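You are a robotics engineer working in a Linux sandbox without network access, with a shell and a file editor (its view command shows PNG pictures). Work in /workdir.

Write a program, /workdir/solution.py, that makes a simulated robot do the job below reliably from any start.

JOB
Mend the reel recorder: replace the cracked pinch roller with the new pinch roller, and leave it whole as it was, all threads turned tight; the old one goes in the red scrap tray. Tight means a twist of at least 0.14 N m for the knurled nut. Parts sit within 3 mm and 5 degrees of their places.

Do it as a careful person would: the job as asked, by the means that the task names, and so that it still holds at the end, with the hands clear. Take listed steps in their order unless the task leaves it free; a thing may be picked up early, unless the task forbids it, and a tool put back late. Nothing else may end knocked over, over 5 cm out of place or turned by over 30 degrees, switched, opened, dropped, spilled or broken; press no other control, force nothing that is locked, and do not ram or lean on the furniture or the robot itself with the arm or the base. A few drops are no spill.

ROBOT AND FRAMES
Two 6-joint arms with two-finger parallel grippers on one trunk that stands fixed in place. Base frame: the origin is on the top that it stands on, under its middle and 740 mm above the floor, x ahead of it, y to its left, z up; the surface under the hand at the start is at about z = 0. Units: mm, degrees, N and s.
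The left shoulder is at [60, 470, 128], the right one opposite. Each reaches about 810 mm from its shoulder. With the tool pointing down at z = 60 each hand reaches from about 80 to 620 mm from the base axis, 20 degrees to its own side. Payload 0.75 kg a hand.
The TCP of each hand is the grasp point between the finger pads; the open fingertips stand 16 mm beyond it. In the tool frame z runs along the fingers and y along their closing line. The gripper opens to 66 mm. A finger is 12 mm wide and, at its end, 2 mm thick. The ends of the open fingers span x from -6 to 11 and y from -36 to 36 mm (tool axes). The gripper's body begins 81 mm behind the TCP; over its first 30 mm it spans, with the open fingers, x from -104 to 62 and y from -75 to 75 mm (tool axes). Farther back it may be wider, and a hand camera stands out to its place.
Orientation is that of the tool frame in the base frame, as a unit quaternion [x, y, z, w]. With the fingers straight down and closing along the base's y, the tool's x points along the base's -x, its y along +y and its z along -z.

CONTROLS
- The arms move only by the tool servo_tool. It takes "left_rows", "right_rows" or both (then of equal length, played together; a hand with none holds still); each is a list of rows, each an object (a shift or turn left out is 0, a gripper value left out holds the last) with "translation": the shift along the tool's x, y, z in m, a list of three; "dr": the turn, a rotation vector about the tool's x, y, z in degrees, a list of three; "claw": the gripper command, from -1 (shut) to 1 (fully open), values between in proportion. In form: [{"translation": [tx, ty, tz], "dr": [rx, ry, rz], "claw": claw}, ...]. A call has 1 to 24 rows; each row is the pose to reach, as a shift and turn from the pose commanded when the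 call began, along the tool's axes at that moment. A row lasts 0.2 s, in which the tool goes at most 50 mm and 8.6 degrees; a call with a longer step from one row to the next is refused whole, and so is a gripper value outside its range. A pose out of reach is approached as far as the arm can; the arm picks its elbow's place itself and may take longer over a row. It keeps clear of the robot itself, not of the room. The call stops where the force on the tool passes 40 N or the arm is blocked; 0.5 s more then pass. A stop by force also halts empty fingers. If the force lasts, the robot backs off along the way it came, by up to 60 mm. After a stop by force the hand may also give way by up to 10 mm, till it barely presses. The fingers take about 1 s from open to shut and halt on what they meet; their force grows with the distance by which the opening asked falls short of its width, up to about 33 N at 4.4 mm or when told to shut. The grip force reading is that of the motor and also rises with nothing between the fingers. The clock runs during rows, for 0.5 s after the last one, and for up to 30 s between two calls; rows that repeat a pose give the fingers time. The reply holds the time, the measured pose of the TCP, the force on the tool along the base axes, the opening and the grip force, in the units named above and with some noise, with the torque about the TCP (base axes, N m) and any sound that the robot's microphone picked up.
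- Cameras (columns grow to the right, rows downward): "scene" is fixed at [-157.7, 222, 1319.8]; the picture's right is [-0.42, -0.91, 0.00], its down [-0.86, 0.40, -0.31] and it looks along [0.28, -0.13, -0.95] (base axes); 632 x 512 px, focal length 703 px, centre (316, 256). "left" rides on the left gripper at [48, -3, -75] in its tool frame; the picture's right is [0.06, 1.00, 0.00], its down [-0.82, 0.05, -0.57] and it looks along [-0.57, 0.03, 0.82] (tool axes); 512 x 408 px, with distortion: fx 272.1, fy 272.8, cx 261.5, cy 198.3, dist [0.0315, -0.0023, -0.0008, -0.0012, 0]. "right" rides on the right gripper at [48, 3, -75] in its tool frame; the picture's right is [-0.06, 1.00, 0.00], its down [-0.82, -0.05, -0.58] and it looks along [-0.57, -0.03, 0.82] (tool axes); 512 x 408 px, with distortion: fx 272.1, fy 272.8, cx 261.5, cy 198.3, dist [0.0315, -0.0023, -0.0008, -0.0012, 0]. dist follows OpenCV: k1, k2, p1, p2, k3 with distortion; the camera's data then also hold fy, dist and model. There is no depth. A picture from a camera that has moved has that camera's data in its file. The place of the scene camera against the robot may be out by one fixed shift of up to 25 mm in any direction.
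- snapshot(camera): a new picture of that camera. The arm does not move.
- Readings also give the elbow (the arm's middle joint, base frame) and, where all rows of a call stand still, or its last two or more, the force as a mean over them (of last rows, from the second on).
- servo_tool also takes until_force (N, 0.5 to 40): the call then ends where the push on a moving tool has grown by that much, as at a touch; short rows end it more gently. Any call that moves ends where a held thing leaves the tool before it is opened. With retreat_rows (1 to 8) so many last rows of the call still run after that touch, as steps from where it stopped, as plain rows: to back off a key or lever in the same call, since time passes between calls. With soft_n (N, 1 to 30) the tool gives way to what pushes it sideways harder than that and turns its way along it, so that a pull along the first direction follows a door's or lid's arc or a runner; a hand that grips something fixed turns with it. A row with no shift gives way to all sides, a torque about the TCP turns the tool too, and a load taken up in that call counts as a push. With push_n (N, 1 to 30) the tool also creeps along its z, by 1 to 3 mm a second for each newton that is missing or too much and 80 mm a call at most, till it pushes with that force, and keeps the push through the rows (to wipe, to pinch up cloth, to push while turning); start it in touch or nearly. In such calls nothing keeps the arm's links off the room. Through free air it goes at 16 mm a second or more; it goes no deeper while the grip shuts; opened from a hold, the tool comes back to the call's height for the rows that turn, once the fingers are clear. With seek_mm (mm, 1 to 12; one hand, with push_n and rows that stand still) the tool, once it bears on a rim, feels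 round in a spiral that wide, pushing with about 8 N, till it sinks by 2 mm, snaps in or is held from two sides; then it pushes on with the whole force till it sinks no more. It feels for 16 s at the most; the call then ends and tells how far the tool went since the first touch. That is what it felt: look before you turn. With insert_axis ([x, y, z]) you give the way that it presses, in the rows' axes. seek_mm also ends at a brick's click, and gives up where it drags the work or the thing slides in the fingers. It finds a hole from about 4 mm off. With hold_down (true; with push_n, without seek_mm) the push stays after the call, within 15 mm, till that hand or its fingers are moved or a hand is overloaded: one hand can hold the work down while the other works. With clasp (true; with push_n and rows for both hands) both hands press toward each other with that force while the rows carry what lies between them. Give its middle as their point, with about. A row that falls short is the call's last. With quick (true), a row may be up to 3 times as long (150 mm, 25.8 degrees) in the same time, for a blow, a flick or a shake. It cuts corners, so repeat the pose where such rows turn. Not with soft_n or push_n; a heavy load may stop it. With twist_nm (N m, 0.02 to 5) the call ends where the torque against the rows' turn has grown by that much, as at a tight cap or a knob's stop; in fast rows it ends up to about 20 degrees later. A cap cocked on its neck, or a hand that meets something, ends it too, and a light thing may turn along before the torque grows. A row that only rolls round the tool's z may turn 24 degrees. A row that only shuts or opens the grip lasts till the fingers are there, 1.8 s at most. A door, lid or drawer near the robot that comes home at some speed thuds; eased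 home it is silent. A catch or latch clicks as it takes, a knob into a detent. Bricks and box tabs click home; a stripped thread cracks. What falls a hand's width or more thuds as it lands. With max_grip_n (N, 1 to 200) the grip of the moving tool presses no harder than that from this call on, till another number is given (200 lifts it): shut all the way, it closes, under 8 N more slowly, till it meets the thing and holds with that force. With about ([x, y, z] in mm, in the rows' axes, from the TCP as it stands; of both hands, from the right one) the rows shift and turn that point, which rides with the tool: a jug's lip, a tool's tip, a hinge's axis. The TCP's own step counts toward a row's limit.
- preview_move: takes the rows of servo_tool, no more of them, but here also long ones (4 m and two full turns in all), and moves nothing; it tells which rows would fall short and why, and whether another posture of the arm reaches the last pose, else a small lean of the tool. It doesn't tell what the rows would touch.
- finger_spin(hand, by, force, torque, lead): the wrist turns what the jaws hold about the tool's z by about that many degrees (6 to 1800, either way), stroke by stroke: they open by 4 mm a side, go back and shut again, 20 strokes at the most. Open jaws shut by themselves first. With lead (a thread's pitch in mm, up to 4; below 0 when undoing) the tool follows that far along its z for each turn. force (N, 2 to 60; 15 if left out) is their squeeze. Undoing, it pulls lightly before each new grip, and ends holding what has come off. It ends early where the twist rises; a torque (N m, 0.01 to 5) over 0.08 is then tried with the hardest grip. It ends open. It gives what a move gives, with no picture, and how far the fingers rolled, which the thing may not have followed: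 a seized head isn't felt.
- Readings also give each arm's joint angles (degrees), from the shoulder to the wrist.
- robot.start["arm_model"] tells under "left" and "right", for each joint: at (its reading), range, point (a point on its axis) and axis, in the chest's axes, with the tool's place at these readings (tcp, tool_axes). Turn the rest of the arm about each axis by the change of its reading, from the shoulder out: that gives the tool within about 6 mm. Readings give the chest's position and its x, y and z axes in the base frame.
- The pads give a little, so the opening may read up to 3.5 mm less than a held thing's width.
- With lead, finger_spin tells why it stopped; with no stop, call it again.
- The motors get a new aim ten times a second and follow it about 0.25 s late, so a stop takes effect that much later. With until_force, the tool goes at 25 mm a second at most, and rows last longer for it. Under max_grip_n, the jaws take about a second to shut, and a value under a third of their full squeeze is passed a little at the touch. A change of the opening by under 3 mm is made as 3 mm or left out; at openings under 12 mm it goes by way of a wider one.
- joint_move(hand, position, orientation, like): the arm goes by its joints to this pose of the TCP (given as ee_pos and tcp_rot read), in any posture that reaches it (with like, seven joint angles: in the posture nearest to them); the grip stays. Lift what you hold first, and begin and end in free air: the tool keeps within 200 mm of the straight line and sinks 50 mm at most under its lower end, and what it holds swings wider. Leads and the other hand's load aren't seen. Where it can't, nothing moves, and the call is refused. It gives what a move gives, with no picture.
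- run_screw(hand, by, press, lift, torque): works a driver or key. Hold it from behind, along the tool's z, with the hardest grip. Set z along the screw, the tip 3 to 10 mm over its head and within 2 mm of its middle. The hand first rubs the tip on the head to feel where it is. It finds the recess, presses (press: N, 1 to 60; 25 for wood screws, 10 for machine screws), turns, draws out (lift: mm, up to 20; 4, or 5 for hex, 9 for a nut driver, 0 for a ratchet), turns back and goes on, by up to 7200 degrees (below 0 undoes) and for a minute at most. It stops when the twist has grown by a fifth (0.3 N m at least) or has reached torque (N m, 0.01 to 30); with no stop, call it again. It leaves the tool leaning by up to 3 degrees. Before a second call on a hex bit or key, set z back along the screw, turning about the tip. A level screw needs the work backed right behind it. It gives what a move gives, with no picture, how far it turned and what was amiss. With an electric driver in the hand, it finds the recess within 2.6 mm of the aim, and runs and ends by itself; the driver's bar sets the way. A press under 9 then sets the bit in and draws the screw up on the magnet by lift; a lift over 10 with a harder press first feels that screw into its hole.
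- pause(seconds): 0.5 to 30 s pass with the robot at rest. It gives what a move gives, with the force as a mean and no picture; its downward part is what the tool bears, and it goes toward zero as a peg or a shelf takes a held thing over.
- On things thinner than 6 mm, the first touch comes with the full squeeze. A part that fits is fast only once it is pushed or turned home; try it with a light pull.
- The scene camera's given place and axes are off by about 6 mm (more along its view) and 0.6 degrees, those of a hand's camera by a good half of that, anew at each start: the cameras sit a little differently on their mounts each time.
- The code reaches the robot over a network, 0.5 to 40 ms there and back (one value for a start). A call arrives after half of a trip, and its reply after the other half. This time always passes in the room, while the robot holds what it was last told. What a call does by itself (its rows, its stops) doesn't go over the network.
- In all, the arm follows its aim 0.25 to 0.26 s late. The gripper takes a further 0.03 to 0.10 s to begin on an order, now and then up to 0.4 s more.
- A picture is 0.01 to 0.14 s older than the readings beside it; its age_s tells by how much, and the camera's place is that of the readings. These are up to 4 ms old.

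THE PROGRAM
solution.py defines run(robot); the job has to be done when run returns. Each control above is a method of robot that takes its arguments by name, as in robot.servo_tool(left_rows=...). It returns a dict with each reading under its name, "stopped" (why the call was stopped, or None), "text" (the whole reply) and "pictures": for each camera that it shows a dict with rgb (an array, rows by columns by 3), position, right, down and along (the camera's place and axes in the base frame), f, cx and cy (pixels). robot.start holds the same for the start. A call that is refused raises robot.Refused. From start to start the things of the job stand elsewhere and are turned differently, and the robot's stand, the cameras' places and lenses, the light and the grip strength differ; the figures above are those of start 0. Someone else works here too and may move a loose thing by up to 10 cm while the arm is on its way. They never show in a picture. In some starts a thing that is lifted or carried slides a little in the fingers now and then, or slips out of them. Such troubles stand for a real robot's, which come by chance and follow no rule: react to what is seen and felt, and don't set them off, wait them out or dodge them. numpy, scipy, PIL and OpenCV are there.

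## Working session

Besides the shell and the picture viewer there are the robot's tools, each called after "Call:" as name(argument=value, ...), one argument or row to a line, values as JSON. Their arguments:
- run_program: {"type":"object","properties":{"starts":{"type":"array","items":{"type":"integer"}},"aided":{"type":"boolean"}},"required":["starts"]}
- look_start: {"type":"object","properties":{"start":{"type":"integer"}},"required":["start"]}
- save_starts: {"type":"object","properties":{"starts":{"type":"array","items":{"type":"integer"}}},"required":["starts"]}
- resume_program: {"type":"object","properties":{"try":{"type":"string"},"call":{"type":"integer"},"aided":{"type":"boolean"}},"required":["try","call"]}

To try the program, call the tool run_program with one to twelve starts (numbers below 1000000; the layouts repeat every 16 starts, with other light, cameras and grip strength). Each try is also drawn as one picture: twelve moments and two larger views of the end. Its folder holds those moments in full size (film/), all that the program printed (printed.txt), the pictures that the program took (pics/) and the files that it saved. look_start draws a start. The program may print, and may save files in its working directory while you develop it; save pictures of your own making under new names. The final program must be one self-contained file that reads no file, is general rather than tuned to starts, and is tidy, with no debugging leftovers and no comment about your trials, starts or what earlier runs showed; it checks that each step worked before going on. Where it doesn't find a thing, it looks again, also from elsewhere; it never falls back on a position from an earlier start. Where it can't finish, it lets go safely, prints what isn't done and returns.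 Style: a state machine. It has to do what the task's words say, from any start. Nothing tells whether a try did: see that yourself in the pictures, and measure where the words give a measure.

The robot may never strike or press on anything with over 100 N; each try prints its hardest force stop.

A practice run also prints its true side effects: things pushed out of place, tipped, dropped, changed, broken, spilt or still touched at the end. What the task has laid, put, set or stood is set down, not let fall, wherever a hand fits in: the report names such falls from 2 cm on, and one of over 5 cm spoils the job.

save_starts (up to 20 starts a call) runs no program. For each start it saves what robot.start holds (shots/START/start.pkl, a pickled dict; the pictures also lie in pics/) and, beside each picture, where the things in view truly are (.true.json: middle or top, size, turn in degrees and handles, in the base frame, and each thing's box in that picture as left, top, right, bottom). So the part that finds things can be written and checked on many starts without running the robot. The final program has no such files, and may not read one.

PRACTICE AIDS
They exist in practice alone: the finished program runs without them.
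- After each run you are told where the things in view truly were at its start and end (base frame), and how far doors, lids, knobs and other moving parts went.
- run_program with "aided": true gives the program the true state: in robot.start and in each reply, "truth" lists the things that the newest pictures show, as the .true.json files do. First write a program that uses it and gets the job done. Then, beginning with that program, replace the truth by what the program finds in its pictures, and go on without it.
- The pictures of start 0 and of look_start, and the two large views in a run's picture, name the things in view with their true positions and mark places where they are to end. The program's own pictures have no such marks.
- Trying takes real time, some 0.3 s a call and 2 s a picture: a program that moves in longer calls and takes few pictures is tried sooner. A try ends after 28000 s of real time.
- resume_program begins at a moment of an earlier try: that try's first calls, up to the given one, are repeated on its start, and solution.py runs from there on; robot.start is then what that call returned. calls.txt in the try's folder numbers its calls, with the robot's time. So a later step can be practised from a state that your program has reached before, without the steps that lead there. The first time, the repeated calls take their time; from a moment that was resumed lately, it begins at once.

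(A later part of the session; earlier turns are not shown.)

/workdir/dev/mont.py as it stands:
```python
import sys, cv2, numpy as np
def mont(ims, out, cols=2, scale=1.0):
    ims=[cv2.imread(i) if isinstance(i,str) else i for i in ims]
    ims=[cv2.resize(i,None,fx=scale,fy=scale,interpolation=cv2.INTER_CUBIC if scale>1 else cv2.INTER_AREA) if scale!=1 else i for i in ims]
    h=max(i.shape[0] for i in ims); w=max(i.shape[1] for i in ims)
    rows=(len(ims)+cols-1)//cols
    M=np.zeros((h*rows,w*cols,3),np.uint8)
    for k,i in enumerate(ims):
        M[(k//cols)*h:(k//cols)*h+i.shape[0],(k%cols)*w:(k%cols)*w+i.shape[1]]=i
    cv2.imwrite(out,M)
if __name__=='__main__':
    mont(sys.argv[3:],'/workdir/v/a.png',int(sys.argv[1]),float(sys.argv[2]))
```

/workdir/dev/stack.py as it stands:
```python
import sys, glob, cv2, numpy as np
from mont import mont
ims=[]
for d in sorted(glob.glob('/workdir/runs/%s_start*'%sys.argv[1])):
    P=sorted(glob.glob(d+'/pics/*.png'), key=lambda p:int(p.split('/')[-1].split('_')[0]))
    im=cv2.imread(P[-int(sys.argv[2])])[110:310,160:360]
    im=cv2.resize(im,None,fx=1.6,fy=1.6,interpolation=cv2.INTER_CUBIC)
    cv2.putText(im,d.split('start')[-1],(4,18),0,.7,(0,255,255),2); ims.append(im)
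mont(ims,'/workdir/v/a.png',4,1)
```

```bash
cd /workdir; cat dev/src/35_parts.py
```

```text
# ---------------------------------------------------------------- the loose things

# How far the shift and turn of a part may be from those expected.
LYING = [3, 3, 0.4, 0.3, 0.3, 6]
PROPPED = [5, 5, 8, 10, 10, 6]
ON_POST = [0.3, 0.3, 2.5, 0.3, 0.3, 1]


class Part:
    """A piece of the recorder. Its pose has the origin in the middle of its foot."""

    postures = ()  # other ways in which it may come to rest after a fall, each modelled as a part of its own
    search_level = 150  # how high the fingertips stay while it is looked for

    def __init__(self, name, width, height, grip_level, squeeze, seat=(0, 0, 0), entry_level=0):
        self.name, self.width, self.height = name, width, height
        self.grip_level, self.squeeze, self.seat = grip_level, squeeze, np.array(seat)
        self.entry_level, self.clear_level = entry_level, max(entry_level, POST_TOP) + 14
        self.pose = frame(seat)
        self.mounted, self.known = True, True
        self.holder, self.held = None, None

    @property
    def place(self):
        return (self.holder.tool() @ self.held if self.holder else self.pose)[:3, 3]

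    @property
    def middle(self):
        return carry(self.pose, (0, 0, self.height / 2))

    @property
    def seated(self):
        return self.known and self.mounted and not self.holder and abs(self.place[2] - self.seat[2]) < 1.8

    @property
    def over_seat(self):
        """Where the fingertips are when they hold the part clear over its seat."""
        return np.array([*self.seat[:2], self.clear_level + self.grip_level])

    @property
    def overlap(self):
        """How far the fingertips reach down past the top of the held part."""
        return FINGERTIP - carry(self.held, (0, 0, self.height))[2]

    def grasp(self, heading, lean=0.0):
        return tips_at(self.middle + [0, 0, self.grip_level - self.height / 2 + 0.1 * abs(lean)], heading, lean)

    def hand_for(self, place, heading):
        """The tool pose that holds the part upright with its foot at a place."""
        hand = inverse(self.held)
        return upright(place, heading + 180 - yaw_of(hand)) @ hand

    def take_into(self, arm):
        """Notes the part as held; the pads centre and square it along their closing line."""
        in_hand = inverse(arm.tool()) @ self.pose
        up, across = unit(in_hand[:3, 2] * (1, 0, 1)), (0, np.copysign(1, in_hand[1, 1]), 0)
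        self.held = frame(in_hand[:3, 3] * (1, 0, 1), np.column_stack([np.cross(across, up), across, up]))
        self.holder, arm.part = arm, self

    def leave_hand(self):
        self.settle_at(self.holder.tool() @ self.held)
        self.holder.part = self.holder = None

    def fills(self, opening):
        return self.width - 6 < opening < self.width + 1.5

    def forget(self):
        self.known = False

    def facing(self, eye):
        """Which of its edges can be seen from a point in its own frame: the top ones and the near foot."""
        points, outward = self.edges[:, 0], self.edges[:, 2]
        return (points[:, 2] > self.height / 2) | (np.sum(outward * unit(eye - points), 1) > 0.05)

    def fit(self, view, pose, spread, reaches, hidden=()):
        """Fits the part's edges near a pose; the result has .pose and tells by .good and .sure if it is there."""
        mask = view.fingers | view.shadow(hidden, 2)

        def trace(x):
            return view.trace(carry_outline(nudged(pose, x), self.edges))

        def visible(x, pixels):
            return view.shows(pixels, mask) & self.facing(carry(inverse(nudged(pose, x)), view.pose[:3, 3]))

        fit = Fit(view, trace, visible, np.zeros(6), spread, reaches, signed=False)
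        fit.pose = nudged(pose, fit.x)
        fit.good = fit.count >= 30 and fit.share >= 0.42 and self.has_its_colours(view, fit.pose)
        fit.sure = fit.good and fit.count >= 42 and fit.share >= 0.68
        return fit

    def colour_at(self, view, pose, points):
        """The median colour of the part at some of its points, or None where the fingers hide them."""
        pixels = view.pixels(carry(pose, points))
        shown = view.shows(pixels, view.fingers)
        return np.median(view.colours(pixels[shown]), 0) + 4 if shown.sum() >= 4 else None

    def fit_in_hand(self, view):
        """Fits the held part, which the pads keep centred and square along their closing line."""
        axes = np.kron(np.eye(2), view.tool[:3, :3])
        spread = axes @ np.diag(np.square([1.5, 0.3, 2.5, 0.3, 3.0, 0.3])) @ axes.T
        pose = view.tool @ self.held
        fit = self.fit(view, pose, spread, (3, 2, 2), self.hidden_at(pose))
        if fit.sure and np.linalg.norm(fit.x[:3]) < 2:
            return fit
        others = [self.fit(view, raised(pose, -drop), spread, (7, 5, 3, 2, 2), self.hidden_at(pose))
                  for drop in np.arange(-3, self.overlap, 2)]
        fit = max([fit] + others, key=lambda other: (other.good, other.count - 5 * (other is not fit)))
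        if np.linalg.norm(fit.pose[:3, 3] - pose[:3, 3]) > 2:
            fit = self.fit(view, fit.pose, spread, (3, 2, 2), self.hidden_at(fit.pose))
        return fit

    def hidden_at(self, pose):
        return []

    def has_its_colours(self, view, pose):
        return True

    def fits_at_home(self, view):
        return []

    def fits_around(self, view, bench, centre, reach):
        return [self.fit(view, pose, LYING, (4, 3, 2)) for pose in self.candidates(view, bench, centre, reach)]

    def settle_at(self, pose):
        self.pose = pose if lean_of(pose) > 2 else upright(pose[:3, 3], yaw_of(pose))

    def find(self, view, bench, centre, reach):
        """Looks for the part where it should be, then within `reach` mm of `centre`; keeps what it finds."""
        fits = self.fits_at_home(view)
        if not self.mounted:
            fits.append(self.fit(view, self.pose, PROPPED if lean_of(self.pose) > 2 else LYING, (5, 3, 2)))
        fits = [fit for fit in fits if (fit.good if self.known else fit.sure)]
        if not any(fit.sure or self.mounted for fit in fits):
            fits += [fit for fit in self.fits_around(view, bench, centre, reach) if fit.sure]
        fits = [fit for fit in fits if not bench.taken(fit.pose[:3, 3], self)]
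        if fits:
            self.settle_at(max(fits, key=lambda fit: fit.merit).pose)
        self.known = bool(fits)
        return self.known


class Disc(Part):
    """A round part with a bore, which sits on the post."""

    # Shifts and turns of the hand that free the part where it catches on its way down.
    WIGGLE = [(1.5, 0, 6), (1, 1, 12), (0, 0, 18), (-1, -1, 12), (0, -1.5, 6), (0, 0, 0),
              (0, 1.5, -6), (-1, 1, -12), (0, 0, -18), (1, -1, -12), (-1.5, 0, -6), (0, 0, 0)]

    def __init__(self, name, radius, inner, height, grip_level, squeeze, seat, boss=0.0):
        super().__init__(name, 2 * radius, height, grip_level, squeeze, (*POST, seat), POST_TOP)
        self.radii = (radius, inner)
        self.edges = np.concatenate([circle((0, 0, height), radius, 1, 48), circle((0, 0, boss), radius, 1, 48),
                                     circle((0, 0, height), inner, 1, 32)])
        self.body = cylinder(0, 0, radius + 0.5, 0, height)
        self.foot = self.room = np.vstack([circle((0, 0, 0), radius, 1, 8)[:, 0], np.zeros(3)])
        self.block = (0, 0, 0, 0, radius, height)
        self.on_rim = DiscOnRim(self, boss)
        self.postures = [self.on_rim]

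    def usual_heading(self, arm):
        """The fingers close along the deck's front edge, as the capstan stands close behind the post."""
        return 90

    def ways_round(self, arm):
        """Headings from which it can be gripped, each with its width that way and a price in mm of room."""
        return [(heading, self.width, abs(heading - 90) / 200) for heading in arm.headings]

    def hidden_at(self, pose):
        top = pose[2, 3] + self.height
        return [cylinder(*POST, 3.2, top, POST_TOP)] if apart(pose[:3, 3], POST) < 3 and top < POST_TOP else []

    def fits_at_home(self, view):
        if apart(self.pose[:3, 3], POST) > 25:
            return []
        levels = [self.pose[2, 3]] if self.mounted and self.known else np.arange(self.seat[2], POST_TOP + 1, 3.5)
        poses = [frame((*POST, level)) for level in levels]
        return [self.fit(view, pose, ON_POST, (4, 3, 2), self.hidden_at(pose)) for pose in poses]

    def candidates(self, view, bench, centre, reach):
        return [frame((*middle, level)) for level in LEVELS
                for middle in search_rings(view, self.radii, centre, reach, level + self.height, 6)
                if abs(bench.surface(middle, self) - level) < 3]

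    def settle_at(self, pose):
        self.mounted = apart(pose[:3, 3], POST) < 2 and self.seat[2] - 3 < pose[2, 3] < POST_TOP + 1
        self.pose = frame((*POST, pose[2, 3])) if self.mounted else frame(pose[:3, 3])

    def has_its_colours(self, view, pose):
        hub, rim = (self.colour_at(view, pose, circle((0, 0, self.height), radius, 1, 24)[:, 0])
                    for radius in (4.8, 8.3))
        return hub is not None and rim is not None and self.looks_like(hub, rim)

    def looks_like(self, hub, rim):
        """Nut and washer are of one pale colour all over."""
        return warmth(rim) < 0.25 and abs(warmth(hub) - warmth(rim)) < 0.06


class DiscOnRim(Part):
    """A disc that has fallen and stands on its rim, its axis along y."""

    def __init__(self, disc, boss):
        radius, inner = disc.radii
        super().__init__(disc.name, disc.height, 2 * radius, 0.6 * radius, disc.squeeze)
        self.boss = boss
        self.mounted = self.known = False
        half = np.array([0, 0, (disc.height - boss) / 2])
        rings = [circle(side * half, ring, 1, count) for side in (-1, 1) for ring, count in ((radius, 48), (inner, 20))]
        tread = [segment(point - half, point + half, outward, 6)[1:-1]
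                 for point, _, outward in circle((0, 0, 0), radius, 1, 30)]
        tipped = frame((0, 0, radius), turn((90, 0, 0)))
        self.edges = carry_outline(tipped, np.concatenate(rings + tread))
        self.body = carry(tipped, disc.body - (0, 0, disc.height / 2))
        self.foot = box(-radius, radius, -half[2], half[2], 0, 0)
        self.room = np.concatenate([2.5 * disc.foot, disc.foot])
        self.block = (0, 0, radius, half[2], 0, 2 * radius)

    def usual_heading(self, arm):
        return 90

    def ways_round(self, arm):
        """By its faces, or across its diameter where a face stands against something."""
        return [(arm.along(self.pose @ upright((0, 0, 0), swing)), width, price)
                for swing, width, price in ((0, self.width, 0), (90, self.height, 6))]

    def fills(self, opening):
        return self.width - 6 < opening < self.height + 1.5

    def facing(self, eye):
        """From one or many points: the rings of the near face, the near half of the far rim, and the tread's sides."""
        points, along, outward = np.moveaxis(self.edges, 1, 0)
        sight = unit(eye[..., None, :] - points)
        radial, axial = np.sum(outward * sight, -1), np.sign(points[:, 1]) * sight[..., 1]
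        on_tread = np.hypot(points[:, 0], points[:, 2] - self.height / 2) > self.height / 2 - 0.1
        return np.where(np.abs(along[:, 1]) > 0.5, np.abs(radial) < 0.105, (axial > 0.15) | (on_tread & (radial > 0)))

    def candidates(self, view, bench, centre, reach):
        """Tries its outline, turned every way, on the free surfaces wherever the picture shows bent edges."""
        span = np.arange(-reach, reach, 2.0)
        spots = np.stack(np.meshgrid(span, span), -1).reshape(-1, 2) + centre
        spots = np.column_stack([spots, bench.heights(spots, 0, self)])
        pixels = view.pixels(spots + (0, 0, 0.6 * self.height))
        free = view.shows(pixels) & (bench.heights(spots, 1.5, self) == spots[:, 2])
        doubled = edge_field(view.rgb)
        bends = gaussian_filter(np.abs(doubled), 7) - np.abs(gaussian_filter(doubled, 7))
        doubled = gaussian_filter(doubled, 0.8) - gaussian_filter(doubled, 12)
        spots = spots[free][np.argsort(-bends[tuple(pixels[free].astype(int).T[::-1])])[:2500]]
        scores, yaws = [], range(0, 180, 12)
        for yaw in yaws:
            axes = turn((0, 0, yaw))
            spot, sample = np.nonzero(self.facing((view.pose[:3, 3] - spots) @ axes))
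            edges = self.edges[sample] @ axes.T
            edges[:, 0] += spots[spot]
            pixels, normals = view.trace(edges)
            column, row = np.clip(np.rint(pixels).astype(int), 0, np.array(view.grey.shape[::-1]) - 1).T
            agreement = (doubled[row, column] * (normals @ [1, -1j]) ** 2).real * view.shows(pixels)
            scores.append(np.bincount(spot, agreement, len(spots)))
        found = []
        for k in np.argsort(-np.max(scores, 0)):
            if len(found) < 8 and all(apart(spots[k], pose[:3, 3]) > 8 for pose in found):
                found.append(upright(spots[k], yaws[np.argmax([score[k] for score in scores])]))
        return found

    def toward_foot(self, view):
        """The way along its axis to the side where the boss of its foot stands out, as seen edge on."""
        def bulge(side):
            y = side * (self.width - self.boss) / 2 + side * 0.6 * self.boss
            boss, before, behind = (
                view.colours(view.pixels(carry(self.pose, [(x, y, self.height / 2) for x in across]))).mean(0)
                for across in (range(-4, 5), (-10, -9), (9, 10)))
            return min(np.linalg.norm(boss - before), np.linalg.norm(boss - behind))

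        return max((-1, 1), key=bulge) * self.pose[:3, 1]


class Nut(Disc):
    """The knurled nut, which stands on a low boss."""

    def __init__(self):
        sizes, boss = ("knurled nut", 12.2, 3.2, 11.0, 2.0, 200, NUT_SEAT), 1.9
        super().__init__(*sizes, boss)
        self.upside_down = other = Disc(*sizes)
        other.edges[:48, 0, 2] -= boss
        other.pose, other.mounted, other.known = np.eye(4), False, False
        self.postures.append(other)

    def find(self, view, bench, centre, reach):
        """Does not count as found where it lies upside down, which shows in how high its bore stands over its rim."""
        if super().find(view, bench, centre, reach) and not self.mounted:
            right, wrong = (shape.fit(view, self.pose, LYING, (5, 3, 2)) for shape in (self, self.upside_down))
            self.upside_down.pose, self.upside_down.known = self.pose, wrong.count > right.count + 10
            self.known = not self.upside_down.known
        return self.known


def warmth(colour):
    return (colour[0] - colour[2]) / (colour[0] + colour[2])


def may_be_brass(colour):
    """Yellow, or white with glare."""
    return warmth(colour) > 0.3 or colour[0] > 225


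class NewRoller(Disc):
    def looks_like(self, hub, rim):
        """Black rubber round a brass hub."""
        return may_be_brass(hub) and warmth(rim) < 0.24 and rim[0] < 0.65 * hub[0]


class CrackedRoller(Disc):
    def looks_like(self, hub, rim):
        """Brown rubber round a brass hub."""
        return may_be_brass(hub) and warmth(rim) >= 0.24 and rim[0] > 0.3 * hub[0]


class Cover(Part):
    """The black head cover, with a light stripe along its top."""

    search_level = 185
    WIGGLE = [(1.5, 0, 0), (1.5, 1.5, 0.8), (0, 1.5, 0.8), (-1.5, 1.5, 0), (-1.5, 0, -0.8), (-1.5, -1.5, -0.8),
              (0, -1.5, 0), (1.5, -1.5, 0), (0, 0, 0)]

    def __init__(self):
        super().__init__("head cover", 45.0, 47.0, 12.0, 200, COVER_SEAT, 72.7)
        sides = [segment((-56, 22.1 * k, 45.4), (56, 22.1 * k, 45.4), (0, k, 0), 38) for k in (-1, 1)]
        ends = [segment((57.8 * k, -20, 45.9), (57.8 * k, 20, 45.9), (k, 0, 0), 14) for k in (-1, 1)]
        self.edges = np.concatenate([rectangle(-50.1, 50.1, -4.1, 4.1, 47.45, 1, 2.5)] + sides + ends)
        self.body = COVER_BODY
        self.foot = self.room = np.array(list(product(np.linspace(-58.5, 58.5, 9), np.linspace(-22.5, 22.5, 4), [0])))
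        self.block = (0, 0, 58.5, 22.5, 0, 47)

    def usual_heading(self, arm):
        return 90 + 90 * arm.sign

    def fits_at_home(self, view):
        if apart(self.pose[:3, 3], self.seat) > 30:
            return []
        rises = (0,) if self.mounted and self.known else (0, 6)
        return [self.fit(view, frame(self.seat + [0, 0, rise]), [1.5, 1.5, 2, 1, 1, 1], (7, 5, 3, 2)) for rise in rises]

    def candidates(self, view, bench, centre, reach):
        """Poses in which it would stand flat on one of the surfaces, with nothing higher under it."""
        poses, yaws = [], yaw_of(self.pose) + np.arange(-88, 90, 4)
        for level in LEVELS:
            stripe = carry_outline(frame((0, 0, level)), COVER_STRIPE)
            found = search_outline(view, stripe, np.asarray(centre), (reach, reach), level + self.height, yaws, 0.7)
            poses += [upright((x, y, level), yaw) for _, x, y, yaw in found[:3]]
        return [pose for pose in poses
                if abs(bench.heights(carry(pose, 0.9 * self.foot), 0, self).max() - pose[2, 3]) < 3]

    def settle_at(self, pose):
        self.mounted = apart(pose[:3, 3], self.seat) < 5 and pose[2, 3] < self.seat[2] + 10
        super().settle_at(pose)

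    def has_its_colours(self, view, pose):
        along = np.linspace(-45, 45, 16)
        stripe, top = (self.colour_at(view, pose, [(x, y, self.height) for x in along for y in across])
                       for across in ((0,), (-8, 8)))
        return stripe is not None and top is not None and stripe.mean() > 1.15 * top.mean()


class FallenCover(Cover):
    """The cover tilted, on a side or upside down: a dark box, found by its edges in several pictures at once."""

    MIDDLE, HALF = frame((0, 0, 23.3)), np.array([57.8, 22.3, 22.3])
    CORNERS = box(-1, 1, -1, 1, -1, 1) * HALF
    LONG_EDGES = np.linspace(CORNERS[:4], CORNERS[4:], 7).reshape(-1, 3)
    # The edges of the box and of its stripe, each with its two ends and a point on its darker side.
    LINES = np.array([(a, b, np.zeros(3)) for a, b in combinations(CORNERS, 2) if np.sum(a != b) == 1]
                     + [((-50, y, 24), (50, y, 24), (0, 3 * y, 24)) for y in (-4.1, 4.1)])
    # The faces beside each line, and how far out from them the camera must be to see it.
    FACES = np.sign(LINES[:, 0] + LINES[:, 1]) * (np.abs(LINES[:, 0] + LINES[:, 1]) >= 2 * HALF)
    SEEN_FROM = HALF + np.repeat((0, 35), (12, 2))[:, None]
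    FAINTEST = np.repeat((0.25, 0.6), (12, 2))  # a line that shows less than this speaks against a pose
    TIPPING = 60  # a roll after which it falls onto its next face

    def __init__(self):
        super().__init__()
        self.width, self.mounted = self.height, False
        self.forget()

    def forget(self):
        self.known, self.views = False, []

    @staticmethod
    def poses(trials):
        """Poses of its middle from rows of x, y, z, roll, pitch and yaw."""
        poses = np.tile(np.eye(4), (trials.size // 6, 1, 1))
        poses[:, :3, 3], angles = np.hsplit(trials.reshape(-1, 6), 2)
        poses[:, :3, :3] = Rotation.from_euler("xyz", angles, degrees=True).as_matrix()
        return poses

    def headroom(self, poses, bench):
        """How far each pose floats over what is under it."""
        points = carry(poses, self.LONG_EDGES)
        return np.min(points[..., 2] - bench.heights(points, 0, bench.cover), 1)

    def support(self, poses, view, signs):
        """How well a picture bears out each pose: a dark inside, and edges where its edges would be seen."""
        start, end, darker = (view.pixels(carry(poses, self.LINES[:, k])) @ [1, 1j] for k in range(3))
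        eyes = (view.pose[:3, 3] - poses[:, None, :3, 3]) @ poses[:, :3, :3]
        faces = np.sum(self.FACES * eyes > self.SEEN_FROM, -1)
        across = 1j * np.exp(1j * np.angle(end - start))
        across = across.conj() * np.sign(((start - darker) * across.conj()).real)
        slope, doubled, shown, _ = np.moveaxis(sampled(signs, np.linspace(start, end, 15)[1:-1]).mean(0), -1, 0)
        agreement = (faces == 1) * slope * across + (faces > 0) * (doubled * across ** 2 - self.FAINTEST * shown)
        darkness = sampled(signs, view.pixels(carry(poses, 0.8 * self.LONG_EDGES)) @ [1, 1j])[..., 3].mean(1)
        return (agreement @ np.linalg.norm(self.LINES[:, 1] - self.LINES[:, 0], axis=1) / 400 + 0.3 * darkness).real

    def find(self, view, bench, centre, reach):
        """Improves many guessed poses on ever sharper pictures, the five that were aimed nearest to `centre`."""
        self.views.insert(0, (view, centre))
        views = [view for view, _ in sorted(self.views, key=lambda pair: apart(pair[1], centre))[:5]]
        if len(views) < 3:
            return False

        def merit(trials):
            poses = self.poses(trials)
            astray = np.maximum(np.abs(self.headroom(poses, bench) - 8) - 14, poses[:, 1, 3] - LEAFLET_FOOT - 15)
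            prior = 0.02 * poses[:, 2, 2] - np.maximum(astray, 0) / 5
            merits = prior + sum(self.support(poses, *pair) for pair in zip(views, signs))
            return merits.reshape(trials.shape[:-1])

        rng = np.random.default_rng(len(self.views))
        trials = rng.uniform(-1, 1, (12000, 6)) * (reach, reach, 0, 180, 60, 90) + (*centre, 0, 0, 0, 0)
        trials[:, 2] = -5 - self.headroom(self.poses(trials), bench)
        for blur, step, keep in ((8, 8, 120), (6, 5, 40), (4, 4, 16), (2.5, 3, 8), (1.5, 1.5, 3), (1, 0.7, 1)):
            signs = [signs_of_dark_things(view, blur) for view in views]
            trials = trials[np.argsort(-merit(trials))[:keep]]
            for _ in range(8):
                size = (keep, 8 + 600 // keep, 6)
                changes = rng.normal(0, step, size) * (rng.random(size) < 0.5)
                changes[:, :4] = np.outer((0, 90, 180, 270), (0, 0, 0, 1, 0, 0))
                trials = trials + changes[np.arange(keep), merit(trials[:, None] + changes).argmax(1)]
        best = self.poses(trials)
        self.known = sum(sorted(self.support(best, *pair)[0] for pair in zip(views, signs))[-3:]) > 3.3
        if self.known:
            same_way_round = best[0, :3, 0] @ bench.cover.pose[:3, 0] > 0
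            self.pose = best[0] @ upright((0, 0, 0), 0 if same_way_round else 180) @ inverse(self.MIDDLE)
        return self.known

    def grasps(self):
        """Tool poses that take it across, the handiest first, each with its pose as if that face were its top."""
        found = []
        for roll, heading, share, along in product(range(-90, 181, 90), (0, 180), (0.25, 0.5, 0.75, 1),
                                                   range(-44, 45, 22)):
            face = self.pose @ self.MIDDLE @ frame(axes=turn([roll, 0, 0])) @ inverse(self.MIDDLE)
            square = face @ hand_down((along, 0, self.height), heading)
            pitch = share * np.degrees(np.arctan2(-square[2, 0], -square[2, 2]))
            pose = square @ frame(axes=turn([0, pitch, 0]))
            if abs(pitch) < 50 and pose[2, 2] < -0.6:
                found.append((np.hypot(lean_of(pose), pitch) + abs(along) / 2 + abs(roll) / 20, pose, face))
        return [(pose, face) for _, pose, face in sorted(found, key=lambda way: way[0])]


class Tray:
    """The red scrap tray."""

    name = "red scrap tray"
    postures = ()
    search_level = 150

    def __init__(self, hint):
        self.pose, self.known = frame(hint), False

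    @property
    def middle(self):
        return np.array([*self.pose[:2, 3], TRAY_FLOOR])

    def holds(self, part):
        return part.known and np.all(np.abs(carry(inverse(self.pose), part.place) - (0, 0, TRAY_FLOOR)) < (42, 32, 6))

    def find(self, view, bench, centre, reach):
        """Lays its rectangle over as much red, and as little else, as the picture allows."""
        scale, size = 0.5, 67
        colours, shown, grid = view.from_above(centre, (reach + size,) * 2, TRAY_RIM - 2, scale)
        red, green, blue = np.moveaxis(colours, -1, 0)
        is_red = (red - green > 0.25 * red + 8) & (green - blue < 0.22 * (red - green))
        shown &= np.any(np.abs(grid[..., :2]) > CASE, -1)
        evidence = (np.where(is_red, 1.0, -0.7) * shown).astype(np.float32)
        reluctance = 0.02 * np.linalg.norm(grid[..., :2] - self.pose[:2, 3], axis=-1)
        span = np.arange(-size, size + 1, 1 / scale)
        offsets = np.stack(np.broadcast_arrays(span[None], span[:, None], 0.0), -1)
        found = []
        for change in range(-90, 90, 5):
            yaw = yaw_of(self.pose) + change
            stencil = np.all(np.abs(offsets @ turn([0, 0, yaw]))[..., :2] < (50.5, 40.5), -1).astype(np.float32)
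            score = cv2.filter2D(evidence, -1, stencil, borderType=cv2.BORDER_CONSTANT) - reluctance
            x, y, _ = grid.reshape(-1, 3)[score.argmax()]
            found.append(((score.max() - 0.2 * abs(change)) / stencil.sum(), x, y, yaw))
        share, x, y, yaw = max(found)
        self.known = share > 0.35
        if self.known:
            self.pose = upright((x, y, 0), yaw)
        return self.known
```

Call:
run_program(
  starts=[92,93,94,95,96,97,98,99,100,101,102,103],
)

```text
start 92: the program ran to its end; ended at 590 s after 469 calls; force stops 0; side effects: none; picture: runs/060_start92/film.png
truly, at the start (base frame, mm): reel recorder middle [251.0, 72.0, 58.0], turned -76.0 degrees; new pinch roller middle [149.0, 242.0, 19.0], turned -76.0 degrees; head cover middle [209.0, 61.0, 90.0], turned -76.0 degrees; red scrap tray top [265.0, -152.0, 16.0], turned -76.0 degrees; red scrap tray middle [265.0, -152.0, 22.0], turned -76.0 degrees; recorder project board middle [269.0, 76.0, 6.0], turned -76.0 degrees; recorder leaflet middle [584.0, 44.0, 133.0], turned -89.0 degrees; orange t-shirt middle [470.0, 544.0, 39.0], its own corners (two of the hem, then the upper outer ends) [[466.0, 463.0, 6.0], [447.0, 539.0, 5.0], [568.0, 560.0, 5.0], [397.0, 483.0, 7.0]], the middle of its top edge [523.0, 636.0, 6.0], 17% lying open
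truly, at the end (base frame, mm): reel recorder middle [251.0, 72.0, 58.0], turned -76.0 degrees; new pinch roller middle [212.0, 37.0, 81.0], turned -76.0 degrees; knurled nut middle [212.0, 37.0, 101.0], turned -69.0 degrees; head cover middle [209.0, 61.0, 90.0], turned -76.0 degrees; cracked pinch roller middle [267.0, -153.0, 23.0], turned -76.0 degrees; red scrap tray top [265.0, -152.0, 16.0], turned -76.0 degrees; red scrap tray middle [265.0, -152.0, 22.0], turned -76.0 degrees; orange t-shirt middle [470.0, 544.0, 39.0], its own corners (two of the hem, then the upper outer ends) [[466.0, 463.0, 6.0], [447.0, 539.0, 5.0], [568.0, 560.0, 5.0], [397.0, 483.0, 7.0]], the middle of its top edge [523.0, 636.0, 6.0], 17% lying open; wash tub middle [480.0, 535.0, 43.0], turned -90.0 degrees; recorder project board middle [269.0, 76.0, 6.0], turned -76.0 degrees
The knurled nut is turned tight, with 0.42 N m.
The recorder is mended.

start 93: the program ran to its end; ended at 601 s after 479 calls; force stops 0; side effects: none; picture: runs/060_start93/film.png
truly, at the start (base frame, mm): reel recorder middle [200.0, 33.0, 58.0], turned -92.0 degrees; new pinch roller middle [150.0, 225.0, 19.0], turned -92.0 degrees; head cover middle [157.0, 34.0, 90.0], turned -92.0 degrees; red scrap tray top [150.0, -186.0, 16.0], turned -92.0 degrees; recorder project board middle [218.0, 32.0, 6.0], turned -92.0 degrees; red scrap tray middle [150.0, -186.0, 22.0], turned -92.0 degrees; recorder leaflet middle [582.0, -34.0, 133.0], turned -83.0 degrees; orange t-shirt middle [470.0, 494.0, 39.0], its own corners (two of the hem, then the upper outer ends) [[465.0, 413.0, 6.0], [447.0, 489.0, 5.0], [568.0, 510.0, 5.0], [397.0, 433.0, 7.0]], the middle of its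 top edge [523.0, 586.0, 6.0], 17% lying open; wash tub middle [480.0, 485.0, 43.0], turned -90.0 degrees
truly, at the end (base frame, mm): reel recorder middle [200.0, 33.0, 58.0], turned -92.0 degrees; new pinch roller middle [153.0, 10.0, 81.0], turned -92.0 degrees; knurled nut middle [153.0, 10.0, 101.0], turned -82.0 degrees; head cover middle [157.0, 34.0, 90.0], turned -92.0 degrees; cracked pinch roller middle [150.0, -187.0, 23.0], turned -92.0 degrees; red scrap tray top [150.0, -185.0, 16.0], turned -92.0 degrees; orange t-shirt middle [470.0, 494.0, 39.0], its own corners (two of the hem, then the upper outer ends) [[465.0, 413.0, 6.0], [447.0, 489.0, 5.0], [568.0, 510.0, 5.0], [397.0, 433.0, 7.0]], the middle of its top edge [523.0, 586.0, 6.0], 17% lying open; red scrap tray middle [150.0, -185.0, 22.0], turned -92.0 degrees; wash tub middle [480.0, 485.0, 43.0], turned -90.0 degrees; recorder project board middle [218.0, 32.0, 6.0], turned -92.0 degrees
The knurled nut is turned tight, with 0.28 N m.
The recorder is mended.

start 94: the program ran to its end; ended at 640 s after 509 calls; force stops 0; side effects: none; picture: runs/060_start94/film.png
truly, at the start (base frame, mm): reel recorder middle [261.0, -68.0, 58.0], turned -80.0 degrees; new pinch roller middle [171.0, 109.0, 19.0], turned -80.0 degrees; head cover middle [219.0, -76.0, 90.0], turned -80.0 degrees; red scrap tray top [259.0, -292.0, 16.0], turned -80.0 degrees; orange t-shirt middle [470.0, 494.0, 39.0], its own corners (two of the hem, then the upper outer ends) [[465.0, 413.0, 6.0], [447.0, 489.0, 5.0], [568.0, 510.0, 5.0], [397.0, 433.0, 7.0]], the middle of its top edge [523.0, 586.0, 6.0], 17% lying open; wash tub middle [480.0, 485.0, 43.0], turned -90.0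 degrees; red scrap tray middle [259.0, -292.0, 22.0], turned -80.0 degrees; recorder project board middle [279.0, -65.0, 6.0], turned -80.0 degrees
truly, at the end (base frame, mm): reel recorder middle [261.0, -67.0, 58.0], turned -80.0 degrees; new pinch roller middle [220.0, -100.0, 81.0], turned -6.0 degrees; head cover middle [219.0, -75.0, 90.0], turned -80.0 degrees; cracked pinch roller middle [262.0, -293.0, 23.0], turned -79.0 degrees; red scrap tray top [260.0, -291.0, 16.0], turned -80.0 degrees; red scrap tray middle [260.0, -291.0, 22.0], turned -80.0 degrees; orange t-shirt middle [470.0, 494.0, 39.0], its own corners (two of the hem, then the upper outer ends) [[465.0, 413.0, 6.0], [447.0, 489.0, 5.0], [568.0, 510.0, 5.0], [397.0, 433.0, 7.0]], the middle of its top edge [523.0, 586.0, 6.0], 17% lying open; wash tub middle [480.0, 485.0, 43.0], turned -90.0 degrees; recorder project board middle [279.0, -64.0, 6.0], turned -80.0 degrees
The knurled nut is turned tight, with 0.36 N m.
The recorder is mended.

start 95: the program ran to its end; ended at 576 s after 464 calls; force stops 0; side effects: none; picture: runs/060_start95/film.png
truly, at the start (base frame, mm): reel recorder middle [216.0, -19.0, 58.0], turned -92.0 degrees; new pinch roller middle [165.0, 173.0, 19.0], turned -92.0 degrees; head cover middle [173.0, -18.0, 90.0], turned -92.0 degrees; red scrap tray top [167.0, -238.0, 16.0], turned -92.0 degrees; recorder leaflet middle [517.0, -10.0, 133.0], turned -99.0 degrees; red scrap tray middle [167.0, -238.0, 22.0], turned -92.0 degrees; recorder project board middle [234.0, -20.0, 6.0], turned -92.0 degrees
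truly, at the end (base frame, mm): reel recorder middle [216.0, -20.0, 58.0], turned -92.0 degrees; new pinch roller middle [169.0, -42.0, 81.0], turned -92.0 degrees; knurled nut middle [169.0, -42.0, 101.0], turned -82.0 degrees; head cover middle [173.0, -18.0, 90.0], turned -92.0 degrees; cracked pinch roller middle [167.0, -239.0, 23.0], turned -92.0 degrees; red scrap tray top [168.0, -238.0, 16.0], turned -92.0 degrees; orange t-shirt middle [420.0, 494.0, 39.0], its own corners (two of the hem, then the upper outer ends) [[415.0, 413.0, 6.0], [397.0, 489.0, 5.0], [518.0, 510.0, 5.0], [347.0, 433.0, 7.0]], the middle of its top edge [473.0, 586.0, 6.0], 17% lying open; red scrap tray middle [168.0, -238.0, 22.0], turned -92.0 degrees; wash tub middle [430.0, 485.0, 43.0], turned -90.0 degrees; recorder project board middle [234.0, -20.0, 6.0], turned -92.0 degrees
The knurled nut is turned tight, with 0.31 N m.
The recorder is mended.

start 96: the program ran to its end; ended at 608 s after 495 calls; force stops 0; side effects: none; picture: runs/060_start96/film.png
truly, at the start (base frame, mm): reel recorder middle [207.0, 6.0, 58.0], turned -98.0 degrees; new pinch roller middle [178.0, 202.0, 19.0], turned -98.0 degrees; head cover middle [165.0, 12.0, 90.0], turned -98.0 degrees; red scrap tray top [135.0, -206.0, 16.0], turned -98.0 degrees; recorder leaflet middle [553.0, 101.0, 133.0], turned -90.0 degrees; recorder project board middle [225.0, 4.0, 6.0], turned -98.0 degrees; red scrap tray middle [135.0, -206.0, 22.0], turned -98.0 degrees
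truly, at the end (base frame, mm): reel recorder middle [207.0, 6.0, 58.0], turned -98.0 degrees; new pinch roller middle [158.0, -11.0, 81.0], turned -98.0 degrees; knurled nut middle [158.0, -11.0, 101.0], turned -90.0 degrees; head cover middle [165.0, 12.0, 90.0], turned -98.0 degrees; cracked pinch roller middle [134.0, -208.0, 23.0], turned -98.0 degrees; red scrap tray top [135.0, -206.0, 16.0], turned -98.0 degrees; red scrap tray middle [135.0, -206.0, 22.0], turned -98.0 degrees; orange t-shirt middle [420.0, 544.0, 39.0], its own corners (two of the hem, then the upper outer ends) [[416.0, 463.0, 6.0], [397.0, 539.0, 5.0], [518.0, 560.0, 5.0], [347.0, 483.0, 7.0]], the middle of its top edge [473.0, 636.0, 6.0], 17% lying open; wash tub middle [430.0, 535.0, 43.0], turned -90.0 degrees; recorder leaflet middle [553.0, 101.0, 133.0], turned -90.0 degrees
The knurled nut is turned tight, with 0.27 N m.
The recorder is mended.

start 97: the program ran to its end; ended at 624 s after 507 calls; force stops 0; side effects: none; picture: runs/060_start97/film.png
truly, at the start (base frame, mm): reel recorder middle [204.0, -60.0, 58.0], turned -90.0 degrees; new pinch roller middle [148.0, 130.0, 19.0], turned -90.0 degrees; head cover middle [161.0, -60.0, 90.0], turned -90.0 degrees; red scrap tray top [161.0, -280.0, 16.0], turned -90.0 degrees; recorder project board middle [222.0, -60.0, 6.0], turned -90.0 degrees; red scrap tray middle [161.0, -280.0, 22.0], turned -90.0 degrees; recorder leaflet middle [552.0, 113.0, 133.0], turned -101.0 degrees
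truly, at the end (base frame, mm): reel recorder middle [204.0, -60.0, 58.0], turned -90.0 degrees; new pinch roller middle [158.0, -83.0, 81.0], turned -81.0 degrees; head cover middle [161.0, -60.0, 90.0], turned -91.0 degrees; cracked pinch roller middle [164.0, -280.0, 23.0], turned -90.0 degrees; red scrap tray top [161.0, -280.0, 16.0], turned -90.0 degrees; red scrap tray middle [161.0, -280.0, 22.0], turned -90.0 degrees; orange t-shirt middle [470.0, 494.0, 39.0], its own corners (two of the hem, then the upper outer ends) [[465.0, 413.0, 6.0], [447.0, 489.0, 5.0], [568.0, 510.0, 5.0], [397.0, 433.0, 7.0]], the middle of its top edge [523.0, 586.0, 6.0], 17% lying open; wash tub middle [480.0, 485.0, 43.0], turned -90.0 degrees; recorder project board middle [222.0, -60.0, 6.0], turned -90.0 degrees; recorder leaflet middle [552.0, 113.0, 133.0], turned -101.0 degrees
The knurled nut is turned tight, with 0.29 N m.
The recorder is mended.

start 98: the program ran to its end; ended at 628 s after 490 calls; force stops 0; side effects: none; picture: runs/060_start98/film.png
truly, at the start (base frame, mm): reel recorder middle [210.0, -28.0, 58.0], turned -91.0 degrees; new pinch roller middle [157.0, 163.0, 19.0], turned -91.0 degrees; head cover middle [167.0, -27.0, 90.0], turned -91.0 degrees; red scrap tray top [164.0, -247.0, 16.0], turned -91.0 degrees; recorder leaflet middle [495.0, 108.0, 133.0], turned -91.0 degrees; recorder project board middle [228.0, -28.0, 6.0], turned -91.0 degrees; red scrap tray middle [164.0, -247.0, 22.0], turned -91.0 degrees
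truly, at the end (base frame, mm): reel recorder middle [210.0, -27.0, 58.0], turned -91.0 degrees; new pinch roller middle [163.0, -51.0, 81.0], turned -90.0 degrees; knurled nut middle [164.0, -50.0, 101.0], turned -86.0 degrees; head cover middle [167.0, -27.0, 90.0], turned -91.0 degrees; cracked pinch roller middle [165.0, -247.0, 23.0], turned -91.0 degrees; red scrap tray top [164.0, -247.0, 16.0], turned -91.0 degrees; red scrap tray middle [164.0, -247.0, 22.0], turned -91.0 degrees; orange t-shirt middle [420.0, 544.0, 39.0], its own corners (two of the hem, then the upper outer ends) [[416.0, 463.0, 6.0], [397.0, 539.0, 5.0], [518.0, 560.0, 5.0], [347.0, 483.0, 7.0]], the middle of its top edge [473.0, 636.0, 6.0], 17% lying open; wash tub middle [430.0, 535.0, 43.0], turned -90.0 degrees; recorder leaflet middle [495.0, 108.0, 133.0], turned -91.0 degrees; recorder project board middle [228.0, -28.0, 6.0], turned -91.0 degrees
The knurled nut is turned tight, with 0.29 N m.
The recorder is mended.

start 99: the program ran to its end; ended at 586 s after 467 calls; force stops 0; side effects: none; picture: runs/060_start99/film.png
truly, at the start (base frame, mm): reel recorder middle [259.0, -4.0, 58.0], turned -79.0 degrees; new pinch roller middle [168.0, 172.0, 19.0], turned -79.0 degrees; head cover middle [217.0, -12.0, 90.0], turned -79.0 degrees; red scrap tray top [259.0, -228.0, 16.0], turned -79.0 degrees; red scrap tray middle [259.0, -228.0, 22.0], turned -79.0 degrees; recorder project board middle [277.0, -1.0, 6.0], turned -79.0 degrees; recorder leaflet middle [576.0, -60.0, 133.0], turned -91.0 degrees
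truly, at the end (base frame, mm): reel recorder middle [259.0, -4.0, 58.0], turned -79.0 degrees; new pinch roller middle [218.0, -36.0, 81.0], turned -79.0 degrees; knurled nut middle [218.0, -36.0, 101.0], turned -73.0 degrees; head cover middle [217.0, -12.0, 90.0], turned -79.0 degrees; cracked pinch roller middle [258.0, -229.0, 23.0], turned -79.0 degrees; red scrap tray top [259.0, -228.0, 16.0], turned -79.0 degrees; red scrap tray middle [259.0, -228.0, 22.0], turned -79.0 degrees
The knurled nut is turned tight, with 0.33 N m.
The recorder is mended.

start 100: the program ran to its end; ended at 592 s after 480 calls; force stops 0; side effects: none; picture: runs/060_start100/film.png
truly, at the start (base frame, mm): reel recorder middle [252.0, -26.0, 58.0], turned -88.0 degrees; new pinch roller middle [189.0, 162.0, 19.0], turned -88.0 degrees; head cover middle [209.0, -28.0, 90.0], turned -88.0 degrees; red scrap tray top [218.0, -248.0, 16.0], turned -88.0 degrees; recorder leaflet middle [534.0, 170.0, 133.0], turned -87.0 degrees; recorder project board middle [270.0, -26.0, 6.0], turned -88.0 degrees; red scrap tray middle [218.0, -248.0, 22.0], turned -88.0 degrees
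truly, at the end (base frame, mm): reel recorder middle [252.0, -26.0, 58.0], turned -88.0 degrees; new pinch roller middle [207.0, -52.0, 81.0], turned -87.0 degrees; knurled nut middle [207.0, -52.0, 101.0], turned -78.0 degrees; head cover middle [209.0, -28.0, 90.0], turned -88.0 degrees; cracked pinch roller middle [220.0, -248.0, 23.0], turned -88.0 degrees; red scrap tray top [218.0, -247.0, 16.0], turned -88.0 degrees; red scrap tray middle [218.0, -247.0, 22.0], turned -88.0 degrees; orange t-shirt middle [420.0, 544.0, 39.0], its own corners (two of the hem, then the upper outer ends) [[416.0, 463.0, 6.0], [397.0, 539.0, 5.0], [518.0, 560.0, 5.0], [347.0, 483.0, 7.0]], the middle of its top edge [473.0, 636.0, 6.0], 17% lying open; wash tub middle [430.0, 535.0, 43.0], turned -90.0 degrees; recorder leaflet middle [534.0, 170.0, 133.0], turned -87.0 degrees; recorder project board middle [270.0, -26.0, 6.0], turned -88.0 degrees
The knurled nut is turned tight, with 0.28 N m.
The recorder is mended.

start 101: the program ran to its end; ended at 641 s after 526 calls; force stops 0; side effects: none; picture: runs/060_start101/film.png
truly, at the start (base frame, mm): reel recorder middle [231.0, -46.0, 58.0], turned -82.0 degrees; new pinch roller middle [147.0, 134.0, 19.0], turned -82.0 degrees; head cover middle [189.0, -52.0, 90.0], turned -82.0 degrees; red scrap tray top [221.0, -269.0, 16.0], turned -82.0 degrees; orange t-shirt middle [470.0, 444.0, 39.0], its own corners (two of the hem, then the upper outer ends) [[465.0, 363.0, 6.0], [447.0, 439.0, 5.0], [568.0, 460.0, 5.0], [397.0, 383.0, 7.0]], the middle of its top edge [523.0, 536.0, 6.0], 17% lying open; red scrap tray middle [221.0, -269.0, 22.0], turned -82.0 degrees; wash tub middle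 [480.0, 435.0, 43.0], turned -90.0 degrees; recorder project board middle [249.0, -43.0, 6.0], turned -82.0 degrees
truly, at the end (base frame, mm): reel recorder middle [231.0, -45.0, 58.0], turned -82.0 degrees; new pinch roller middle [189.0, -76.0, 81.0], turned -81.0 degrees; head cover middle [189.0, -52.0, 90.0], turned -82.0 degrees; cracked pinch roller middle [223.0, -269.0, 23.0], turned -83.0 degrees; red scrap tray top [221.0, -269.0, 16.0], turned -82.0 degrees; red scrap tray middle [221.0, -269.0, 22.0], turned -82.0 degrees; orange t-shirt middle [470.0, 444.0, 39.0], its own corners (two of the hem, then the upper outer ends) [[465.0, 363.0, 6.0], [447.0, 439.0, 5.0], [568.0, 460.0, 5.0], [397.0, 383.0, 7.0]], the middle of its top edge [523.0, 536.0, 6.0], 17% lying open; wash tub middle [480.0, 435.0, 43.0], turned -90.0 degrees; recorder project board middle [249.0, -43.0, 6.0], turned -82.0 degrees
The knurled nut is turned tight, with 0.28 N m.
The recorder is mended.

start 102: the program ran to its end; ended at 643 s after 508 calls; force stops 0; side effects: none; picture: runs/060_start102/film.png
truly, at the start (base frame, mm): reel recorder middle [206.0, -46.0, 58.0], turned -97.0 degrees; new pinch roller middle [171.0, 149.0, 19.0], turned -96.0 degrees; head cover middle [164.0, -42.0, 90.0], turned -97.0 degrees; red scrap tray top [140.0, -260.0, 16.0], turned -96.0 degrees; orange t-shirt middle [470.0, 494.0, 39.0], its own corners (two of the hem, then the upper outer ends) [[465.0, 413.0, 6.0], [447.0, 489.0, 5.0], [568.0, 510.0, 5.0], [397.0, 433.0, 7.0]], the middle of its top edge [523.0, 586.0, 6.0], 17% lying open; wash tub middle [480.0, 485.0, 43.0], turned -90.0 degrees; red scrap tray middle [140.0, -260.0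, 22.0], turned -96.0 degrees; recorder project board middle [224.0, -48.0, 6.0], turned -96.0 degrees; recorder leaflet middle [598.0, 48.0, 133.0], turned -90.0 degrees
truly, at the end (base frame, mm): reel recorder middle [206.0, -46.0, 58.0], turned -97.0 degrees; new pinch roller middle [158.0, -64.0, 81.0], turned -97.0 degrees; knurled nut middle [158.0, -65.0, 101.0], turned -89.0 degrees; head cover middle [164.0, -41.0, 90.0], turned -96.0 degrees; cracked pinch roller middle [139.0, -262.0, 23.0], turned -96.0 degrees; red scrap tray top [140.0, -260.0, 16.0], turned -97.0 degrees; red scrap tray middle [140.0, -260.0, 22.0], turned -97.0 degrees; orange t-shirt middle [470.0, 494.0, 39.0], its own corners (two of the hem, then the upper outer ends) [[465.0, 413.0, 6.0], [447.0, 489.0, 5.0], [568.0, 510.0, 5.0], [397.0, 433.0, 7.0]], the middle of its top edge [523.0, 586.0, 6.0], 17% lying open; wash tub middle [480.0, 485.0, 43.0], turned -90.0 degrees; recorder project board middle [224.0, -48.0, 6.0], turned -97.0 degrees
The knurled nut is turned tight, with 0.30 N m.
The recorder is mended.

start 103: the program ran to its end; ended at 670 s after 549 calls; force stops 0; side effects: none; picture: runs/060_start103/film.png
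truly, at the start (base frame, mm): reel recorder middle [229.0, 40.0, 58.0], turned -80.0 degrees; new pinch roller middle [139.0, 217.0, 19.0], turned -80.0 degrees; head cover middle [186.0, 33.0, 90.0], turned -80.0 degrees; red scrap tray top [226.0, -184.0, 16.0], turned -80.0 degrees; red scrap tray middle [226.0, -184.0, 22.0], turned -80.0 degrees; recorder project board middle [246.0, 43.0, 6.0], turned -80.0 degrees; recorder leaflet middle [553.0, 178.0, 133.0], turned -93.0 degrees
truly, at the end (base frame, mm): reel recorder middle [229.0, 40.0, 58.0], turned -80.0 degrees; new pinch roller middle [188.0, 8.0, 81.0], turned -70.0 degrees; dust washer middle [188.0, 9.0, 91.0], turned -66.0 degrees; knurled nut middle [188.0, 9.0, 101.0], turned -72.0 degrees; head cover middle [186.0, 33.0, 90.0], turned -80.0 degrees; cracked pinch roller middle [227.0, -184.0, 23.0], turned -80.0 degrees; red scrap tray top [226.0, -184.0, 16.0], turned -80.0 degrees; red scrap tray middle [226.0, -184.0, 22.0], turned -80.0 degrees; orange t-shirt middle [470.0, 544.0, 39.0], its own corners (two of the hem, then the upper outer ends) [[466.0, 463.0, 6.0], [447.0, 539.0, 5.0], [568.0, 560.0, 5.0], [397.0, 483.0, 7.0]], the middle of its top edge [523.0, 636.0, 6.0], 17% lying open; wash tub middle [480.0, 535.0, 43.0], turned -90.0 degrees; recorder leaflet middle [553.0, 178.0, 133.0], turned -93.0 degrees; recorder project board middle [246.0, 44.0, 6.0], turned -80.0 degrees
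The knurled nut is turned tight, with 0.28 N m.
The recorder is mended.
```

```bash
cd /workdir; cmp solution.py dev/final_060.py && echo same; cd dev; python3 stack.py 060 12; ls ../runs/060_start92/film
```

```text
same
00_0s.png
01_24s.png
02_53s.png
03_91s.png
04_117s.png
05_149s.png
06_184s.png
07_232s.png
08_289s.png
09_400s.png
10_495s.png
11_590s.png
```

View /workdir/v/a.png

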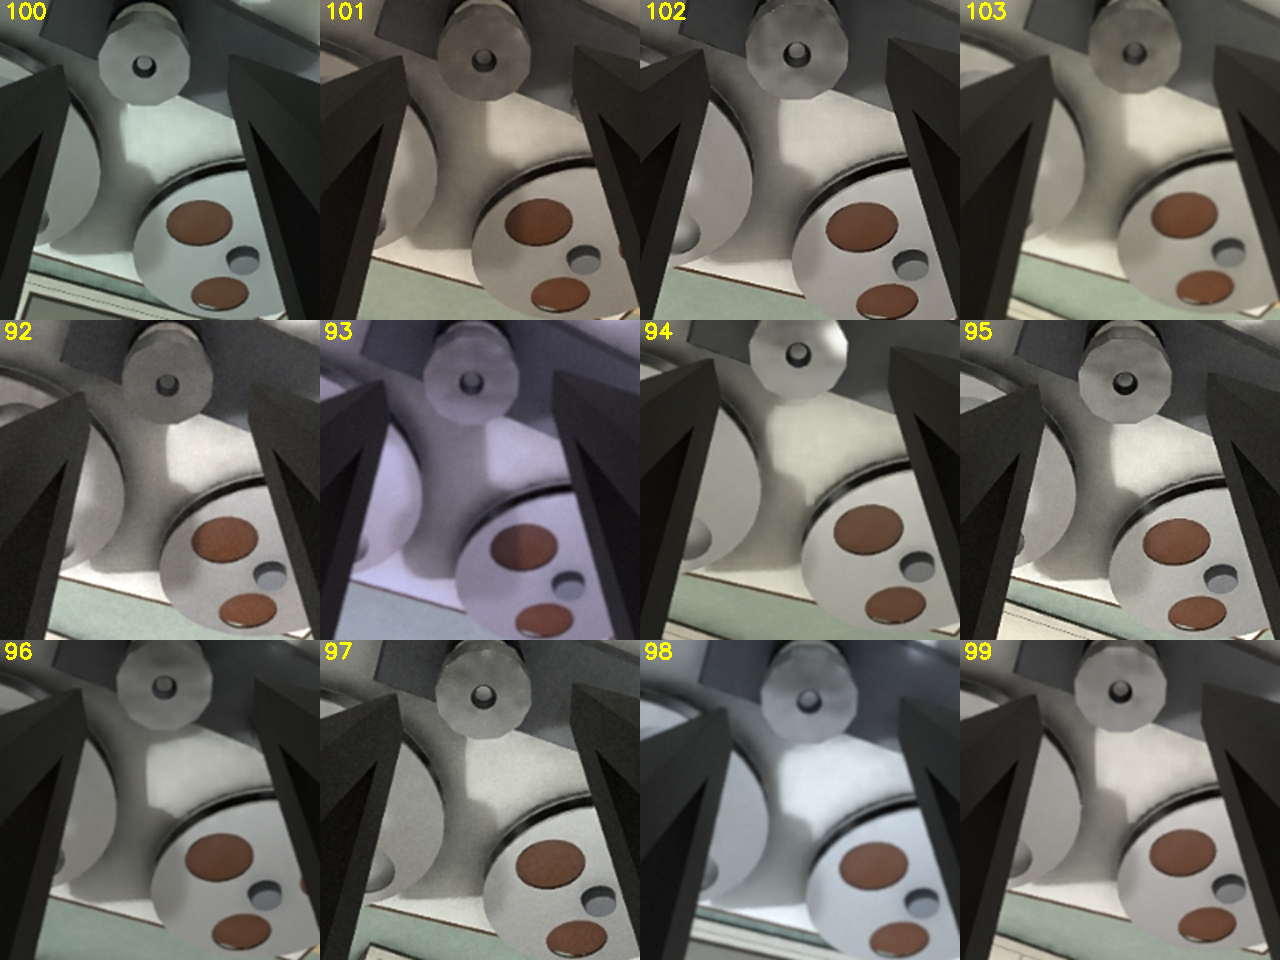

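```bash
cd /workdir/dev; python3 - <<'E'
import glob, cv2, numpy as np
from mont import mont
ims=[]
for s in range(92,104):
    P=sorted(glob.glob(f'/workdir/runs/060_start{s}/pics/*.png'), key=lambda p:int(p.split('/')[-1].split('_')[0]))
    im=cv2.imread(P[-12])[70:180,200:310].astype(np.float32)
    im=np.clip((im/np.percentile(im,99))**0.7*255,0,255).astype(np.uint8)
    im=cv2.resize(im,None,fx=3,fy=3,interpolation=cv2.INTER_CUBIC)
    cv2.putText(im,str(s),(4,18),0,.7,(0,255,255),2); ims.append(im)
mont(ims,'/workdir/v/a.png',4,1)
ims=[]
for s in range(92,104):
    F=sorted(glob.glob(f'/workdir/runs/060_start{s}/film/*.png'))
    im=cv2.imread(F[-1]); im=cv2.resize(im,(420,int(420*im.shape[0]/im.shape[1])),interpolation=cv2.INTER_AREA)
    cv2.putText(im,str(s),(4,18),0,.7,(0,255,255),2); ims.append(im)
mont(ims,'/workdir/v/b.png',4,1)
E
```

```text
(no output)
```

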